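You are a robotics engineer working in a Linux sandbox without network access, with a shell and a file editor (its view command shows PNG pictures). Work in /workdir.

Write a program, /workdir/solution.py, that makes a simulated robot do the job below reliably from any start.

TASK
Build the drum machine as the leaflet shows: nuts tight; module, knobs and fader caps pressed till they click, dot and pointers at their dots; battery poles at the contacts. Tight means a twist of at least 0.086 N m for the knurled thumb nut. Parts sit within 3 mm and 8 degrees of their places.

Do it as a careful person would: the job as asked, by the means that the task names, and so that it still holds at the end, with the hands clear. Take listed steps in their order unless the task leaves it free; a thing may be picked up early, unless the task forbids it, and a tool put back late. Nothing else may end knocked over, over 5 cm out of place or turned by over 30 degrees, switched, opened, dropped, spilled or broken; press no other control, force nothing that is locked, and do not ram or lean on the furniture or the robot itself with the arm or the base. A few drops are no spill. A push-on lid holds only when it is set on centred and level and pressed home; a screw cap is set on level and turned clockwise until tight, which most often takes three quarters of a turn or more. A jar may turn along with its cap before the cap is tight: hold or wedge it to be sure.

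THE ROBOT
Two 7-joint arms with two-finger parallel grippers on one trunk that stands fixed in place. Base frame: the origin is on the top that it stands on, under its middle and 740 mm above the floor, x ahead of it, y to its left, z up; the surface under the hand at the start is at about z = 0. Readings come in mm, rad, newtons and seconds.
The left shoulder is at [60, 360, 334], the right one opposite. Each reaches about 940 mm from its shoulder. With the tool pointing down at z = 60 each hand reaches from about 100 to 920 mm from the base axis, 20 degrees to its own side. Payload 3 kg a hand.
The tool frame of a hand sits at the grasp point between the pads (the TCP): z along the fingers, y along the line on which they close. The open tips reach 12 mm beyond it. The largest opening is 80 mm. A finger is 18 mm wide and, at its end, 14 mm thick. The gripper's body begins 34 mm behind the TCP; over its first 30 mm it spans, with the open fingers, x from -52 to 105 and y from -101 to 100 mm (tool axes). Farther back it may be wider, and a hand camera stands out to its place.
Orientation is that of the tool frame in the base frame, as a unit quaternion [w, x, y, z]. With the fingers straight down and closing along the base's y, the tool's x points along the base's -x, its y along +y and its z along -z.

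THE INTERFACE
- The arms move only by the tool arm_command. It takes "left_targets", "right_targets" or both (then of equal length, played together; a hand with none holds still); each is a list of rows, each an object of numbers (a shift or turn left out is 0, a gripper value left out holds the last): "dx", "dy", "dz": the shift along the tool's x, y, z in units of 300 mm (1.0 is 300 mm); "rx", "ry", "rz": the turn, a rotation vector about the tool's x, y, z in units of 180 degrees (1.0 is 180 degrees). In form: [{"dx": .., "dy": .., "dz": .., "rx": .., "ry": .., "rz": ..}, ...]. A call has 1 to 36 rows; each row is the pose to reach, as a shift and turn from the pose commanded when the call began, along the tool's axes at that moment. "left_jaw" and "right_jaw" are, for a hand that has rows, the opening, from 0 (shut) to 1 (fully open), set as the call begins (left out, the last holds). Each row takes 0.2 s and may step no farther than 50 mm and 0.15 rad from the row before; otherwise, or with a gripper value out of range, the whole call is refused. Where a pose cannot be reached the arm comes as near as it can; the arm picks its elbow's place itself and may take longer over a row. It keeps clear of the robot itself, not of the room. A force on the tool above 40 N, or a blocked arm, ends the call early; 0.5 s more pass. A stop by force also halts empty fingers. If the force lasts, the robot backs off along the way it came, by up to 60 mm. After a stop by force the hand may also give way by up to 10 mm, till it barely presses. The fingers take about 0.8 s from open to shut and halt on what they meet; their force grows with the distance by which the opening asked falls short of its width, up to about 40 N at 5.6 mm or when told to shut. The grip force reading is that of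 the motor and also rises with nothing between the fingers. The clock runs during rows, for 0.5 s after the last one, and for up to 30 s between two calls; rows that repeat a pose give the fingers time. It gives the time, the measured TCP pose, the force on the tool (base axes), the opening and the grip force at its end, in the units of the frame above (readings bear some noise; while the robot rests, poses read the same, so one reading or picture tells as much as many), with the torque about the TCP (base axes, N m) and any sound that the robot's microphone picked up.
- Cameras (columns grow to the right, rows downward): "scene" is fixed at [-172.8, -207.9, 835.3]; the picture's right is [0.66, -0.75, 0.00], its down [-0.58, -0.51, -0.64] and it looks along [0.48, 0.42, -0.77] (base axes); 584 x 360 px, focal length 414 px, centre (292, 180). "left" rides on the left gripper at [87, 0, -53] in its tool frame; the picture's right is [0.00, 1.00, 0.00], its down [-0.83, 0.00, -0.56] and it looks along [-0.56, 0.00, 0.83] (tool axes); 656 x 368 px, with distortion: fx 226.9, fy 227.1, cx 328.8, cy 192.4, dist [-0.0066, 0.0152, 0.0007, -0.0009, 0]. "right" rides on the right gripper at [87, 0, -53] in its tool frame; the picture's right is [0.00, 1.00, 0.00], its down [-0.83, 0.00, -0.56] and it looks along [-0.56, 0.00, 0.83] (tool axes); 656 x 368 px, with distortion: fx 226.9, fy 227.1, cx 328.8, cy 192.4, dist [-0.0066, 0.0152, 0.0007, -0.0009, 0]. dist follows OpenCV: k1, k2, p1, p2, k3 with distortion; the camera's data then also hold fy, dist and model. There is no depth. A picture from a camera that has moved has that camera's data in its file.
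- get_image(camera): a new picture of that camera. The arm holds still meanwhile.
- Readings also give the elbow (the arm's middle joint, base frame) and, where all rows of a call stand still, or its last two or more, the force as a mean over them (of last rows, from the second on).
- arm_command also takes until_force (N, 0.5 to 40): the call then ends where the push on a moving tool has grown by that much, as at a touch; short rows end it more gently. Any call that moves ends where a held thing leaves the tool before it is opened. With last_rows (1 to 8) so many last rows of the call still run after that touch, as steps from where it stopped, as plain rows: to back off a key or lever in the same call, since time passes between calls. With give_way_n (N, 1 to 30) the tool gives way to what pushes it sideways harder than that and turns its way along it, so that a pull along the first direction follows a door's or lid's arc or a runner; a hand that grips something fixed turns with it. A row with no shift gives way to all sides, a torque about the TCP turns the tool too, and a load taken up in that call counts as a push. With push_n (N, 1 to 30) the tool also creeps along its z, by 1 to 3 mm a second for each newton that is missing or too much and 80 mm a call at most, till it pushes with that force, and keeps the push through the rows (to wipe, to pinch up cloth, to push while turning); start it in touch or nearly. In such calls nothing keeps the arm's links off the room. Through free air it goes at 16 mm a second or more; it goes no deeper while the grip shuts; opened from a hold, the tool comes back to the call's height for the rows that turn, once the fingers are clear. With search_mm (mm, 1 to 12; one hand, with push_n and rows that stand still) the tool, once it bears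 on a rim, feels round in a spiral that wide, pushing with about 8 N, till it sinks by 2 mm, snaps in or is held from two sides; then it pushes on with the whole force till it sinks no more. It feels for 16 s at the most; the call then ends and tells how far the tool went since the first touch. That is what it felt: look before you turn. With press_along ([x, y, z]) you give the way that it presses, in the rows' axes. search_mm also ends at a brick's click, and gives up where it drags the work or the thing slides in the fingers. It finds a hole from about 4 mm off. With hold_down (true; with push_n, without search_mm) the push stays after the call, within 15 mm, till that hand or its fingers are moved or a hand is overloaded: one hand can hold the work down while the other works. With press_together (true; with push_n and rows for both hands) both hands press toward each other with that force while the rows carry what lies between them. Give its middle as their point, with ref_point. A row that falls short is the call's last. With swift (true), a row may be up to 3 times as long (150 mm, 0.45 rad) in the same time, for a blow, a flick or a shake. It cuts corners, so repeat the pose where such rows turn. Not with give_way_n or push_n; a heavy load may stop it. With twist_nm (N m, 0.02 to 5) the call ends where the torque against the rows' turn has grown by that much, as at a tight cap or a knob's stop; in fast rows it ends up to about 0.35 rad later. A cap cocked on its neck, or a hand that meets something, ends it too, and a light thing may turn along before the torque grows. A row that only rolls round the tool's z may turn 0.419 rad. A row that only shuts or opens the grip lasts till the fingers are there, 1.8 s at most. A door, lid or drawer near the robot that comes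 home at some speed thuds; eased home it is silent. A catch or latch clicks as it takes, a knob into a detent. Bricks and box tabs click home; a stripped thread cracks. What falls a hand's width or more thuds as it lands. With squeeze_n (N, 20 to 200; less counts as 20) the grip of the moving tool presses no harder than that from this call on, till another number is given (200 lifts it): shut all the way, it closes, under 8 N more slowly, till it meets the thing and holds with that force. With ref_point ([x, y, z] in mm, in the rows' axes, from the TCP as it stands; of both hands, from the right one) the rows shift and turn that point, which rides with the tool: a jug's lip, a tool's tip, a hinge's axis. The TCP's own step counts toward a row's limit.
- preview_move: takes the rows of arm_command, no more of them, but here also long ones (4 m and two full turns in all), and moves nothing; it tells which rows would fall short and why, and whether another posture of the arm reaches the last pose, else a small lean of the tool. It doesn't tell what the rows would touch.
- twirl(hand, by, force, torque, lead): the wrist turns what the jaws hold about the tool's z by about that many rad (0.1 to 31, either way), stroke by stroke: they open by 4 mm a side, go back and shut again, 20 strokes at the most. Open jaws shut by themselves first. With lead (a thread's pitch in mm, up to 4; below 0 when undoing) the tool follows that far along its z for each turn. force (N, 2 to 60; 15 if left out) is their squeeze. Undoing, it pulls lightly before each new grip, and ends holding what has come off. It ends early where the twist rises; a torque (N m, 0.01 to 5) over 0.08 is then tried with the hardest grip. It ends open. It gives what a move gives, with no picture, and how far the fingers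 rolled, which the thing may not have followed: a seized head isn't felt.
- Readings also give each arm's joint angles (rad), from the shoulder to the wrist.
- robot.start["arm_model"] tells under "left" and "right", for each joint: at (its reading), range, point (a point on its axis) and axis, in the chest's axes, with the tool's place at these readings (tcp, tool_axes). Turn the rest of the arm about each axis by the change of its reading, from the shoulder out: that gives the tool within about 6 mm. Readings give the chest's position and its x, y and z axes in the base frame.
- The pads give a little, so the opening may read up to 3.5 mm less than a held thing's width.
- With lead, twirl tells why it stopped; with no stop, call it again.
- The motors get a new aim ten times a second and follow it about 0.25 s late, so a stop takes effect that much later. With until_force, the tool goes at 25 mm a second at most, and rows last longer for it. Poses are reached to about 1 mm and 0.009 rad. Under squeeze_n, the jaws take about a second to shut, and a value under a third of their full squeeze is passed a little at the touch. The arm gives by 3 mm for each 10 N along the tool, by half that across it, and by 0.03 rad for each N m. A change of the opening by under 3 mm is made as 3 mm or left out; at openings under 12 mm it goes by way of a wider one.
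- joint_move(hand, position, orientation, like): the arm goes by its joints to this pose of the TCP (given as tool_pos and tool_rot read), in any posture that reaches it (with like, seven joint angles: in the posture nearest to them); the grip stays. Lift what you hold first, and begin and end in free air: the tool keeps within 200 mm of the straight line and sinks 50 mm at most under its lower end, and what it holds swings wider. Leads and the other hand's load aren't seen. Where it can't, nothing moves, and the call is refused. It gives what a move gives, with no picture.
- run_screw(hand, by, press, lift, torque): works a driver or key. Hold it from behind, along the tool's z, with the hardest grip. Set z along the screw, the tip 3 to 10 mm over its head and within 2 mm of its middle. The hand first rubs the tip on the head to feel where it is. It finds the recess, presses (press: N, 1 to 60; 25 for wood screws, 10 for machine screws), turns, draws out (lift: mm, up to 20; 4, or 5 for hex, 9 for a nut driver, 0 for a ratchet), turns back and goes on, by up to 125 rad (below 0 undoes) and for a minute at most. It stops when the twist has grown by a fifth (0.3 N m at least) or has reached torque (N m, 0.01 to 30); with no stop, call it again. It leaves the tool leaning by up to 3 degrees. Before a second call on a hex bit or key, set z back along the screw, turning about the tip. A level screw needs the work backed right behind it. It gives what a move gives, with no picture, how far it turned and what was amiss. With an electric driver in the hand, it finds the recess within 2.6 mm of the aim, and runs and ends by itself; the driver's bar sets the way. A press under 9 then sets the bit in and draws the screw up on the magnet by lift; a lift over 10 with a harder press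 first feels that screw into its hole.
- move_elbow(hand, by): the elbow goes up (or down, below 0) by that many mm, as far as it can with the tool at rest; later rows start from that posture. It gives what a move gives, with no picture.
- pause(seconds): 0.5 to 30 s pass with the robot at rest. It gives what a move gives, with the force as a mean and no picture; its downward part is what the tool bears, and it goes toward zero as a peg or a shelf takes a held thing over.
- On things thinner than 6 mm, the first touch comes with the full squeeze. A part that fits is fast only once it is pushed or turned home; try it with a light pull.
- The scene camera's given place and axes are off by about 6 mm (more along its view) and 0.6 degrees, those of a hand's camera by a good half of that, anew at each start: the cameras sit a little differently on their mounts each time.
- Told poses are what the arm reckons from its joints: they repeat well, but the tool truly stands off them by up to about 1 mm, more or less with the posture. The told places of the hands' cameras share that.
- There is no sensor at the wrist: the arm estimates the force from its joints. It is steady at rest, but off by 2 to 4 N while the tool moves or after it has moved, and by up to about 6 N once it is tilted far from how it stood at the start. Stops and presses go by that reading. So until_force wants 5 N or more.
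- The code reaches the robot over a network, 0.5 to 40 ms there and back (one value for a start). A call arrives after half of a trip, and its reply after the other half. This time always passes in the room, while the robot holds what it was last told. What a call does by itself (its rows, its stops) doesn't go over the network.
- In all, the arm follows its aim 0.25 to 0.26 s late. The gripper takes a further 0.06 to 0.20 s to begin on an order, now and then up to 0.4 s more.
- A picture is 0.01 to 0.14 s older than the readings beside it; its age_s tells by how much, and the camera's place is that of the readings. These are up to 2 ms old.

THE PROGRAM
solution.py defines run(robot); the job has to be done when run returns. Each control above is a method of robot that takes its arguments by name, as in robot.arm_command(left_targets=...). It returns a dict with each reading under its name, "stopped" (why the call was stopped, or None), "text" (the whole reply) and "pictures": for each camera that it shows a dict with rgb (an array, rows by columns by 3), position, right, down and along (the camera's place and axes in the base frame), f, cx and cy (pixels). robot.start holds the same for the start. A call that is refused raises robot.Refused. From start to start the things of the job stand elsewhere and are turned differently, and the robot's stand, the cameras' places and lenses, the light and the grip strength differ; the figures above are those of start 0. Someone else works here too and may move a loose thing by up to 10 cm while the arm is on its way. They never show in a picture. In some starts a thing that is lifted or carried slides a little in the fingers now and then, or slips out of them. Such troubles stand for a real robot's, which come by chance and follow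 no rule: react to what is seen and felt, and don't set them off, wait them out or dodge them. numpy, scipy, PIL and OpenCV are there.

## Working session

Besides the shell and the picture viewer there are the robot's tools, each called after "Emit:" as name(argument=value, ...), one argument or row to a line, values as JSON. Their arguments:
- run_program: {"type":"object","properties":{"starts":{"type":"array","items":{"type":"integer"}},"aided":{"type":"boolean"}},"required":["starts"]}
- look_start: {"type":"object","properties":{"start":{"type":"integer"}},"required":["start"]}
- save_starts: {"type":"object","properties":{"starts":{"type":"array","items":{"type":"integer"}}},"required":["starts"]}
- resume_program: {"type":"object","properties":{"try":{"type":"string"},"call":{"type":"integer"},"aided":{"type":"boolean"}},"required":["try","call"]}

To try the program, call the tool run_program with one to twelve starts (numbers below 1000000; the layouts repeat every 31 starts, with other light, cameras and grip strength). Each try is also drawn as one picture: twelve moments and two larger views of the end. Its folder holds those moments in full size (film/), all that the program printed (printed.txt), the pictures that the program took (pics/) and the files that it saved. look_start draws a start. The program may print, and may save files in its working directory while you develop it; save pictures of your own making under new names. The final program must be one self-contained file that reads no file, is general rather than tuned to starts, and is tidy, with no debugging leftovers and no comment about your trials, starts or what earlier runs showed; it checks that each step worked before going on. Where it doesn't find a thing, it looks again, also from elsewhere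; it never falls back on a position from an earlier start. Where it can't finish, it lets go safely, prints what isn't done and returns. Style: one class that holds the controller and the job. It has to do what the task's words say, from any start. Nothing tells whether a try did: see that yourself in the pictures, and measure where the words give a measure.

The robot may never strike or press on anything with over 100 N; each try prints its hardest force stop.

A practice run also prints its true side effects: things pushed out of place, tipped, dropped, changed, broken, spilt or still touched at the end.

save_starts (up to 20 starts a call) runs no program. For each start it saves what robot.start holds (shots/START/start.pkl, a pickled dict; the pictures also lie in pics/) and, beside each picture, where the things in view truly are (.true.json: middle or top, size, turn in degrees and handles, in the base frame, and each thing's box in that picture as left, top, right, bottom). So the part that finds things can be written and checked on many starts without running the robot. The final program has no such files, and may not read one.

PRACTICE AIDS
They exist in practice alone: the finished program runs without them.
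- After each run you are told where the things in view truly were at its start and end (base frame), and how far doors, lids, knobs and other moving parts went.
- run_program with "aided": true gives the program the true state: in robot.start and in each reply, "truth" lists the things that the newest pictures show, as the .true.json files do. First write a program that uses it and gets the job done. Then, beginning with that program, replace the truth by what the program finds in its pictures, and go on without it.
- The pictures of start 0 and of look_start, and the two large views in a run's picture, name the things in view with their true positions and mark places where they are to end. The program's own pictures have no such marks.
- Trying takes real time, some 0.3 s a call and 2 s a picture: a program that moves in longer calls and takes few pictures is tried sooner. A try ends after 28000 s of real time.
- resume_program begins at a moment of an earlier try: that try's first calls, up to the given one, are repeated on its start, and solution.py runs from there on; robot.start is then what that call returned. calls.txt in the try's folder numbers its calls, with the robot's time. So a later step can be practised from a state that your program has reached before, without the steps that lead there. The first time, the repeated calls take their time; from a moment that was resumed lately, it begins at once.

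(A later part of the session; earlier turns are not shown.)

```bash
cd /workdir && ls src dev tmp && wc -l src/*.py
```

```text
dev:
base.py
e1.py
e10.py
e11.py
e12.py
e13.py
e14.py
e15.py
e16.py
e17.py
e18.py
e2.py
e3.py
e4.py
e5.py
e6.py
e7.py
e8.py
e9.py
full.py
xlib.py

src:
00_head.py
10_geom.py
20_kin.py
25_room.py
30_motion.py
35_travel.py
40_vision.py
45_case.py
48_find.py
50_survey.py
55_plan.py
60_watch.py
65_handle.py
68_stray.py
70_job.py
99_run.py

tmp:
a.png
all.sh
b.png
battery.png
core.py
cr.py
d5.pkl
e1.py
e2.py
e3.py
e4.py
ed.py
fv.py
gap.py
geo.py
kin.py
lib0.py
m2.py
m3.py
m4.py
map0.pkl
map1.pkl
map10.pkl
map11.pkl
map12.pkl
map13.pkl
map14.pkl
map15.pkl
map2.pkl
map3.pkl
map4.pkl
map5.pkl
map6.pkl
map7.pkl
map8.pkl
map9.pkl
module.png
mont.py
o1.txt
o2.txt
off.py
pfit.py
slide.py
src_032
sv.py
t1.py
t10.py
t11.py
t12.py
t13.py
t14.py
t15.py
t16.py
t17.py
t18.py
t19.py
t2.py
t20.py
t21.py
t22.py
t23.py
t24.py
t25.py
t26.py
t27.py
t3.py
t30.py
t31.py
t32.py
t33.py
t34.py
t35.py
t36.py
t37.py
t4.py
t40.py
t41.py
t42.py
t43.py
t44.py
t45.py
t5.py
t6.py
t7.py
t8.py
t9.py
truth.py
why.py
   173 src/00_head.py
    69 src/10_geom.py
    80 src/20_kin.py
    69 src/25_room.py
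    66 src/30_motion.py
   197 src/35_travel.py
   166 src/40_vision.py
    60 src/45_case.py
   222 src/48_find.py
    68 src/50_survey.py
   124 src/55_plan.py
   124 src/60_watch.py
   182 src/65_handle.py
   135 src/68_stray.py
   163 src/70_job.py
     3 src/99_run.py
  1901 total
```

```bash
cd /workdir && cat src/00_head.py src/10_geom.py src/20_kin.py src/25_room.py
```

```text
"""Builds the drum machine kit with two arms, from their cameras and force readings alone.

Lengths are in mm, joint angles in rad and yaws in degrees. A pose is a 4x4 matrix in the base
frame. The case's frame lies on the table under its middle, with x along the row of knobs and y
toward them; a part's frame lies under its middle and is parallel to the case's once it is fitted.
"""
from itertools import product
from types import SimpleNamespace

import cv2
import numpy as np
from scipy import ndimage
from scipy.optimize import least_squares
from scipy.sparse.csgraph import shortest_path
from scipy.spatial.transform import Rotation

HANDS = ("left", "right")
POINTING_DOWN = np.diag([-1.0, 1.0, -1.0, 1.0])
ON_TABLE = np.eye(6)[[0, 1, 5]]     # the twists that a standing thing can make
TIP = 12.0          # finger tips beyond the tool's origin
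FINGER = 14.0       # thickness of a finger at its end
FULL_OPENING = 80.0
CAMERA = np.array([87.0, 0.0, -53.0])
GAMMA = 2.2         # of the pictures
SURVEY_HEIGHT = 440.0
SURVEY_SPOTS = {"left": [(230, 650), (440, 640), (650, 520), (650, 190), (400, 270), (170, 160)],
                "right": [(170, -140), (390, -60), (650, -120), (650, -430), (440, -400), (270, -520)]}

ROOM_GAP = 2.5      # least room to other things where a hand works
WAY_GAP = 15.0      # and on its way there
ROBOT_GAP = 20.0    # least room to the robot's own body
SWING_GAP = 55.0    # and what a move by the joints needs
GRIP_ROOM = 6.0     # between each open finger and the part that it is to take
CARRY_HEIGHT = 75.0     # of a carried part's foot: over all of the kit
LOW_CARRY_HEIGHT = 62.0     # close to its own shoulder, a hand cannot lift higher
SURE = 0.45         # the share of a model's edges that a picture has to show
ATTEMPTS = 14       # at each step of the job

# The arm stretched upright, from the shoulder: elbow, wrist from the elbow, tool from the wrist.
UPPER_ARM = np.array([82.5, 0.0, 316.0])
FOREARM = np.array([-82.5, 0.0, 384.0])
WRIST = np.array([-88.0, 0.0, 207.0])

# Spheres that cover an arm and its hand, as (link, x, y, z, radius). Link 2 is placed from the
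# shoulder, 3 from the elbow, 4 and 5 from the wrist and 6 is the tool's frame.
ARM_SPHERES = np.array(
    [(0, 0, y, 0, 58) for y in (-62, 62)] + [(2, 0, 0, z, 60) for z in (110, 210)]
    + [(2, 82, y, 316, 58) for y in (-50, 50)] + [(3, -82, 0, z, 58) for z in (80, 150)]
    + [(4, 0, 55, -120, 42), (4, 0, 62, -10, 52), (5, 0, 0, 0, 52)]
    + [(6, 0, 0, -240, 48), (6, 0, 0, -185, 48), (6, 0, 0, -130, 53)] + [(6, 0, y, -66, 32) for y in (-72, -36, 0, 36, 72)]
    + [(6, 0, y, z, 16) for y in (-87, 87) for z in (-48, -85)]
    + [(6, -32, 0, -65, 22), (6, 55, 0, -70, 20), (6, 92, 0, -66, 21)], float)
# Those of a shut finger, as (x, y, z, radius) in the tool's frame.
FINGER_SPHERES = np.array([(-4, 7, 5, 7.5), (4, 7, 5, 7.5), (0, 9, -7, 10), (0, 14, -22, 14)], float)
# The camera's post between the arms.
POST_SPHERES = np.array([(0, 0, 0, 53), (0, 0, 40, 46)]
                        + [(x, y, 91, 16) for x in range(-123, 58, 18) for y in (-14, 14)]
                        + [(-0.255 * z, 0, 100 + z, 22) for z in range(0, 900, 30)], float)

# The map of the room: its corner, cell size and extent, and the heights at which it is carved.
MAP_CORNER = np.array([-100.0, -1000.0])
MAP_CELL = 5.0
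MAP_SHAPE = (200, 420)
MAP_LEVELS = np.r_[0:130:10, 140:300:20].astype(float)
LEAFLET_LEAN = 27.0

# The kit, in the case's frame.
SWITCHES = [(x, y) for y in (-18.0, -64.0) for x in (-43.0, 0.0, 43.0)]
STUDS = [(-92.0, 75.0), (92.0, -75.0), (92.0, 75.0), (-92.0, -75.0)]
SHAFTS = [(x, 68.0) for x in (-54.0, -18.0, 18.0, 54.0)]
STEMS = [(-87.0, -13.0), (87.0, 12.0)]
SOCKET = (46.0, 29.0)
HOLDER = (-31.5, 29.0)
HANDLE = (0.0, 29.0)

# The job in the leaflet's order: each part's kind and colour, and where its foot is to be.
STEPS = [SimpleNamespace(kind=kind, colour=colour, seat=(*place, height)) for kind, colours, places, height in [
    ("module", ["purple"], [SOCKET], 17.2),
    ("battery", ["orange"], [HOLDER], 18.0),
    ("pad", ["blue", "yellow", "red", "red", "blue", "yellow"], SWITCHES, 28.0),
    ("plate", ["cream"], [(0.0, 0.0)], 36.0),
    ("nut", ["yellow"] * 4, STUDS, 39.0),
    ("knob", ["black", "teal", "black", "teal"], SHAFTS, 40.0),
    ("cap", ["orange"] * 2, STEMS, 40.0)] for colour, place in zip(colours, places)]

# How the parts are handled. tips: height of the finger tips over the foot. grips: yaws of the tool
# on the part. turn: degrees by which the part may sit turned. entry, rest: height of the foot where
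# the part meets its seat, and where it is let go or pressed. push: newtons that make it click.
# free: by how much the jaws open to let go of it.
HANDLING = {kind: SimpleNamespace(tips=tips, grips=grips, turn=turn, entry=entry, rest=rest, push=push, free=free)
            for kind, tips, grips, turn, entry, rest, push, free in [
                ("module", 7.5, (0, 180), 360, 24.0, 18.2, 24, 5.0),
                ("battery", 10.0, (0, 180), 360, 28.0, 18.0, 0, 3.8),
                ("pad", 11.0, (0, 90, 180, 270), 90, 36.0, 32.5, 0, 5.0),
                ("plate", 5.5, (0, 180), 360, 52.0, 36.0, 0, 8.0),
                ("nut", 3.0, range(0, 360, 30), 30, 47.0, 43.5, 0, 9.0),
                ("knob", 5.0, (35, 50, 130, 145, 215, 230, 310, 325), 360, 52.0, 41.3, 24, 6.0),
                ("cap", 3.0, (0, 90, 180, 270), 180, 49.0, 40.9, 14, 8.0)]}
FREE_RUN = 2400.0       # degrees that a nut may run down its stud before it bears
NUT_TORQUE = 0.13       # N m, half as much again as a tight nut needs
PITCH = 0.8

# The tool's leans at which a fallen part is taken and set down again, and what each pair costs.
TIPPINGS = [(-28, 48, 0), (48, -28, 0), (-15, 48, 2), (0, 48, 5), (0, 0, 9)]

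# Solids as (length, width, foot, top, x, y, radius of the edges); a width of 0 makes a cylinder.
# Of the case, only the cheeks are fitted to pictures; "works" is all of it, for the fingers.
SOLIDS = {
    "pad": [(30.0, 30.0, 0.0, 17.6, 0, 0, 1.5), (34.0, 34.0, 0.0, 2.5, 0, 0, 0.3)],
    "nut": [(17.4, 0, 0.0, 12.0, 0, 0, 1.0)],
    "knob": [(18.3, 0, 0.0, 16.8, 0, 0, 1.0)],
    "cap": [(20.0, 13.0, 0.0, 14.0, 0, 0, 1.0)],
    "module": [(39.7, 17.6, 5.5, 15.1, 0, 0, 0.7)],
    "battery": [(45.6, 25.6, 0.0, 17.1, 2.6, 0, 2.0)],
    "plate": [(207.7, 179.9, 0.0, 3.1, 0, 0, 0.0), (55.8, 17.8, 3.1, 17.7, *HANDLE, 0.0)],
    "case": [(11.6, 185.5, 0.0, 38.7, x, 0, 1.5) for x in (-111.2, 111.2)],
    "works": [(length, width, 0.0, top, x, y, 0.0) for length, width, top, places in [
        (234, 186, 13, [(0, 0)]), (12, 186, 39, [(-111, 0), (111, 0)]), (234, 6, 36, [(0, -90), (0, 90)]),
        (131, 88, 28, [(0, -43.5)]), (16, 16, 31, SWITCHES), (56, 33, 25, [HOLDER]), (38, 18, 22, [SOCKET]),
        (10, 72, 33, [(-87, 0), (87, 0)]), (3, 6, 49, STEMS), (15, 0, 31, SHAFTS), (6, 0, 52, SHAFTS),
        (7, 0, 47, STUDS)] for x, y in places],
}
# Colours beside the table's own, as (least hue, greatest hue, least saturation); see _tint.
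COLOURS = {"red": (-12, 14, 0.7), "orange": (-55, 10, 0.3), "yellow": (-88, -51, 0.27), "blue": (95, 135, 0.35),
           "teal": (140, 181, 0.22), "purple": (45, 80, 0.33)}
SHADOW_CAST = np.array([0.33, -0.94])   # the way in which the table's red and blue shift in shadows
# The small parts: how many there are of each, and by how many degrees each can turn and look the same.
STOCK = {("module", "purple"): 1, ("battery", "orange"): 1, ("pad", "red"): 2, ("pad", "blue"): 2,
         ("pad", "yellow"): 2, ("nut", "yellow"): 4, ("knob", "black"): 2, ("knob", "teal"): 2, ("cap", "orange"): 2}
SYMMETRY = {"pad": 90, "cap": 180, "module": 180, "battery": 180, "nut": 0, "knob": 0}
# The marks on the parts' tops, as (length, width, x, y, z), with the colour channel that shows
# each best and whether it is brighter (1) or darker (-1) there than the part.
MARKS = {kind: SimpleNamespace(shape=shape, channel=channel, sign=sign) for kind, shape, channel, sign in [
    ("module", (8.2, 0, -13.0, 0.0, 15.1), 1, 1),
    ("battery", (9.0, 23.0, -14.9, 0.0, 17.1), 0, -1),
    ("nut", (5.0, 0, 0.0, 0.0, 12.0), 0, -1),
    ("knob", (2.8, 10.0, 0.0, 5.0, 17.2), 0, 1),
    ("cap", (18.4, 2.0, 0.0, 0.0, 14.1), 2, 1)]}
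BATTERY_LENGTH = 48.4   # with its poles
# The case with all that it may come to hold.
BULK = {"case": [(234.0, 186.0, 0.0, 39.0, 0, 0, 0.0), (202.0, 168.0, 39.0, 54.0, 0, 0, 0.0),
                 (127.0, 19.0, 54.0, 57.0, 0, 68.0, 0.0)]}


class DrumMachineBuilder:
    """The controller of the two arms and the assembly job."""

    class Trouble(Exception):
        """A step did not work out."""

    def __init__(self, robot):
        self.robot = robot
        self.state = robot.start
        self.arms = {hand: self._read_arm(hand) for hand in HANDS}
        self.aim = {hand: self._tool(hand) for hand in HANDS}
        self.mount = {camera: np.zeros(6) for camera in (*HANDS, "scene")}
        self.held = dict.fromkeys(HANDS)
        self.lost = None
        self.barred = []
        self.gauged = None
        self.parked = set()
        self.clicked = False
        self.placed = False
        self.run = 0.0
        self.misgivings = 0
        self.table_tint = {}
        self.case = None
        self.loose = []
        self.done = []
        self.wall = 700.0
        self.solid = np.ones((len(MAP_LEVELS), *MAP_SHAPE), bool)
        self.distances = np.zeros(self.solid.shape, np.float32)

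    # ------------------------------------------------------------------ geometry

    @staticmethod
    def _pose(x=0.0, y=0.0, z=0.0, yaw=0.0, pitch=0.0):
        pose = np.eye(4)
        pose[:3, :3] = Rotation.from_euler("ZY", [yaw, pitch], degrees=True).as_matrix()
        pose[:3, 3] = x, y, z
        return pose

    @classmethod
    def _down(cls, x, y, z, yaw=0.0, pitch=0.0):
        """A tool pose with the fingers down; at yaw 0 the camera is on the side of -x."""
        return cls._pose(x, y, z, yaw, pitch) @ POINTING_DOWN

    @staticmethod
    def _shifted(pose, x=0.0, y=0.0, z=0.0):
        pose = pose.copy()
        pose[:3, 3] += x, y, z
        return pose

    @staticmethod
    def _twisted(pose, twist):
        """The pose shifted by twist[:3] and turned about its origin by twist[3:] (degrees)."""
        pose = pose.copy()
        pose[:3, :3] = cv2.Rodrigues(np.radians(twist[3:6]))[0] @ pose[:3, :3]
        pose[:3, 3] += twist[:3]
        return pose

    @staticmethod
    def _between(start, end):
        """The twist, in base axes, that takes one pose to another."""
        turn = Rotation.from_matrix(end[:3, :3] @ start[:3, :3].T).as_rotvec(degrees=True)
        return np.r_[end[:3, 3] - start[:3, 3], turn]

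    @staticmethod
    def _apply(pose, points):
        return np.asarray(points, float) @ pose[:3, :3].T + pose[:3, 3]

    @staticmethod
    def _yaw(pose):
        return np.degrees(np.arctan2(-pose[0, 1], pose[1, 1]))

    @staticmethod
    def _ring(length, width, x=0.0, y=0.0, z=0.0):
        """Corners of a level rectangle, or of a circle if the width is 0, anticlockwise."""
        if width:
            flat = np.array([[1, -1], [1, 1], [-1, 1], [-1, -1]]) * [length / 2, width / 2]
        else:
            angles = np.linspace(0, 2 * np.pi, 24, endpoint=False)
            flat = np.c_[np.cos(angles), np.sin(angles)] * length / 2
        return np.c_[flat + [x, y], np.full(len(flat), z)]

    @classmethod
    def _corners(cls, *solids):
        return np.vstack([cls._ring(length, width, x, y, z)
                          for length, width, foot, top, x, y, _ in solids for z in (foot, top)])

    @staticmethod
    def _along(ring, spacing, margin=0.0):
        """Points on a closed polygon with their directions, as rows of six numbers."""
        rows = []
        for start, end in zip(ring, np.roll(ring, -1, axis=0)):
            length = np.linalg.norm(end - start)
            count = max(1, int((length - 2 * margin) / spacing))
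            steps = margin + (np.arange(count) + 0.5) * (length - 2 * margin) / count
            way = (end - start) / length
            rows.append(np.c_[start + steps[:, None] * way, np.tile(way, (count, 1))])
        return np.vstack(rows)

    # ------------------------------------------------------------------ kinematics

    def _read_arm(self, hand):
        """Shoulder, joint ranges and the signs that mirror this arm into a common convention."""
        model = self.robot.start["arm_model"][hand]
        mirror = np.sign(model["axis"][0][2])
        signs = np.array([mirror, 1, mirror, 1, mirror, 1, mirror])
        shoulder = np.array(model["point"][1]) + [0, 0, self.robot.start["chest position"][2]]
        return SimpleNamespace(shoulder=shoulder, signs=signs, side=np.sign(shoulder[1]),
                               limits=np.sort(np.array(model["range"]) * signs[:, None]))

    def _joints(self, hand):
        return np.array(self.state[hand + "_joint angles"]) * self.arms[hand].signs

    def _tool(self, hand):
        w, x, y, z = self.state[hand + "_tool_rot"]
        pose = np.eye(4)
        pose[:3, :3] = Rotation.from_quat([x, y, z, w]).as_matrix()
        pose[:3, 3] = self.state[hand + "_tool_pos"]
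        return pose

    @staticmethod
    def _turns(axis, angles):
        """Rotation matrices about y or z, one for each angle."""
        cos, sin = np.cos(angles), np.sin(angles)
        zero, one = np.zeros_like(cos), np.ones_like(cos)
        rows = ([cos, -sin, zero, sin, cos, zero, zero, zero, one] if axis == "z"
                else [cos, zero, sin, zero, one, zero, -sin, zero, cos])
        return np.stack(rows, -1).reshape(-1, 3, 3)

    def _chain(self, hand, joints):
        """Link rotations, elbow, wrist and tool poses for rows of joint angles."""
        joints = np.atleast_2d(joints)
        links, turn = [], np.eye(3)
        for axis, angles in zip("zyzyzyz", joints.T):
            turn = turn @ self._turns(axis, angles)
            links.append(turn)
        elbow = self.arms[hand].shoulder + links[2] @ UPPER_ARM
        wrist = elbow + links[3] @ FOREARM
        tool = np.tile(np.eye(4), (len(joints), 1, 1))
        tool[:, :3, :3], tool[:, :3, 3] = links[6], wrist + links[5] @ WRIST
        return SimpleNamespace(links=links, elbow=elbow, wrist=wrist, tool=tool)

    def _solve(self, hand, pose):
        """All postures that reach a pose, in closed form for a sweep of the last joint."""
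        arm = self.arms[hand]
        q7 = np.tile(np.arange(*arm.limits[6], 0.02), 2)
        branch = np.repeat([1, -1], len(q7) // 2)
        link6 = pose[:3, :3] @ self._turns("z", -q7)
        back = arm.shoulder - pose[:3, 3] + link6 @ WRIST
        upper, fore = np.linalg.norm(UPPER_ARM), np.linalg.norm(FOREARM)
        straight = np.arctan2(*UPPER_ARM[::2]) - np.arctan2(*FOREARM[::2])
        with np.errstate(invalid="ignore"):
            q4 = straight + np.arccos(((back ** 2).sum(1) - upper ** 2 - fore ** 2) / (2 * upper * fore))
            seen4 = -(self._turns("y", -q4) @ UPPER_ARM + FOREARM)
            seen6 = np.einsum("nji,nj->ni", link6, back)
            q6 = (branch * np.arccos(seen4[:, 2] / np.hypot(seen6[:, 0], seen6[:, 2]))
                  - np.arctan2(seen6[:, 0], seen6[:, 2]))
        seen5 = np.einsum("nij,nj->ni", self._turns("y", q6), seen6)
        q5 = np.arctan2(0.0, seen4[:, 0]) - np.arctan2(seen5[:, 1], seen5[:, 0])
        link3 = link6 @ self._turns("y", -q6) @ self._turns("z", -q5) @ self._turns("y", -q4)
        found = []
        for lean in (1, -1):
            q1 = np.arctan2(lean * link3[:, 1, 2], lean * link3[:, 0, 2])
            q2 = lean * np.arccos(np.clip(link3[:, 2, 2], -1, 1))
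            q3 = np.arctan2(lean * link3[:, 2, 1], -lean * link3[:, 2, 0])
            found.append(np.c_[q1, q2, q3, q4, q5, q6, q7])
        found = np.vstack(found)
        found[:, :6] = (found[:, :6] + np.pi) % (2 * np.pi) - np.pi
        return found[((found >= arm.limits[:, 0]) & (found <= arm.limits[:, 1])).all(1)]

    def _strain(self, hand, joints):
        """How awkward postures are: twisted, with the elbow low, or near a joint's end."""
        limits = self.arms[hand].limits
        slack = np.minimum(joints - limits[:, 0], limits[:, 1] - joints)
        slack[:, 3] = np.minimum(2 * slack[:, 3], joints[:, 3] - 0.45)
        sideways = np.abs(self._chain(hand, joints).links[3][:, 2, 1])
        return (0.3 * np.abs(joints[:, 2]) + 0.5 * np.abs(joints[:, 4]) + 4 * sideways ** 2
                + 40 * (np.maximum(0.25 - slack, 0) ** 2).sum(1))

    # ------------------------------------------------------------------ room to move in

    def _spheres(self, hand, joints, opening=FULL_OPENING, load=None):
        """Middles and radii of the spheres that cover an arm, its fingers and points of a load."""
        chain = self._chain(hand, joints)
        fingers = FINGER_SPHERES + [0, opening / 2, 0, 0]
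        extra = [fingers, fingers * [1, -1, 1, 1]] + ([] if load is None else [np.c_[load, np.ones(len(load))]])
        model = np.vstack([ARM_SPHERES, np.insert(np.vstack(extra), 0, 6, axis=1)])
        link = model[:, 0].astype(int)
        shoulder = np.broadcast_to(self.arms[hand].shoulder, chain.elbow.shape)
        origins = np.stack([shoulder] * 3 + [chain.elbow, chain.wrist, chain.wrist, chain.tool[:, :3, 3]], 1)
        turns = np.stack(chain.links, 1)
        return origins[:, link] + np.einsum("nsij,sj->nsi", turns[:, link], model[:, 1:4]), model[:, 4]

    def _base_spheres(self, hand):
        x, y, _ = self.arms[hand].shoulder
        return np.array([(x - 75, y, 40, 85), (x, y, 20, 78), (x, y, 60, 81), (x, y, 100, 81), (x, y, 140, 81),
                         (x, y, 180, 80), (x, y, 240, 64), (x, y, 300, 62)], float)

    @staticmethod
    def _gap(middles, radii, others):
        """For each row of spheres, the least distance to some other spheres."""
        squares = ((middles ** 2).sum(2)[..., None] - 2 * middles @ others[:, :3].T + (others[:, :3] ** 2).sum(1))
        return (np.sqrt(np.maximum(squares, 0)) - radii[:, None] - others[:, 3]).min((1, 2))

    def _robot_gap(self, hand, middles, radii, other_joints=None):
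        """How far an arm stays from the other one and from its own base."""
        other = self._other(hand)
        theirs, sizes = self._spheres(other, self._joints(other) if other_joints is None else other_joints)
        rest = np.vstack([np.c_[theirs[0], sizes], self._base_spheres(other)])
        own = np.vstack([self._base_spheres(hand)] + [np.c_[middles[:1, :2].mean(1), [[62.0]]]])
        upper = np.linalg.norm(middles[:, 8:, None] - middles[:, None, :3], axis=3) - radii[8:, None] - radii[:3]
        return np.minimum.reduce([self._gap(middles, radii, rest), self._gap(middles[:, 8:], radii[8:], own),
                                  upper.min((1, 2))])

    def _room_gap(self, middles, radii, ignore=()):
        """How far spheres stay from the wall, the post, what the map holds and the things of the kit."""
        gap = np.minimum((self.wall - middles[..., 0] - radii).min(1), self._gap(middles, radii, POST_SPHERES))
        middles, radii = middles[:, 4:], radii[4:]
        cells = np.round((middles[..., :2] - MAP_CORNER) / MAP_CELL).astype(int)
        cells = np.clip(cells, 0, np.array(MAP_SHAPE) - 1)
        above = np.maximum(middles[..., 2] - MAP_LEVELS[:, None, None] - 10, 0)
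        mapped = np.hypot(self.distances[:, cells[..., 0], cells[..., 1]], above).min(0)
        gap = np.minimum(gap, (mapped - radii).min(1))
        low = middles[..., 2].min(0) - radii < 110
        if low.any():
            for thing in self._things():
                if not any(thing is other for other in ignore):
                    gap = np.minimum(gap, (self._distance(thing, middles[:, low]) - radii[low]).min(1))
        return gap

    def _distance(self, thing, points):
        """Distances of points from a thing, below zero inside it."""
        local = (points - thing.pose[:3, 3]) @ thing.pose[:3, :3]
        least = np.inf
        for length, width, foot, top, x, y, _ in BULK.get(thing.kind, SOLIDS[thing.kind]):
            out = np.abs(local - [x, y, (foot + top) / 2]) - [length / 2, width / 2, (top - foot) / 2]
            if not width:
                out[..., :2] = np.stack([np.linalg.norm(local[..., :2], axis=-1) - length / 2, -np.abs(out[..., 1])], -1)
            least = np.minimum(least, np.linalg.norm(np.maximum(out, 0), axis=-1) + np.minimum(out.max(-1), 0))
        return least

    def _things(self):
        return self.loose + ([self.case] if self.case else [])

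    @staticmethod
    def _other(hand):
        return HANDS[hand == "left"]
```

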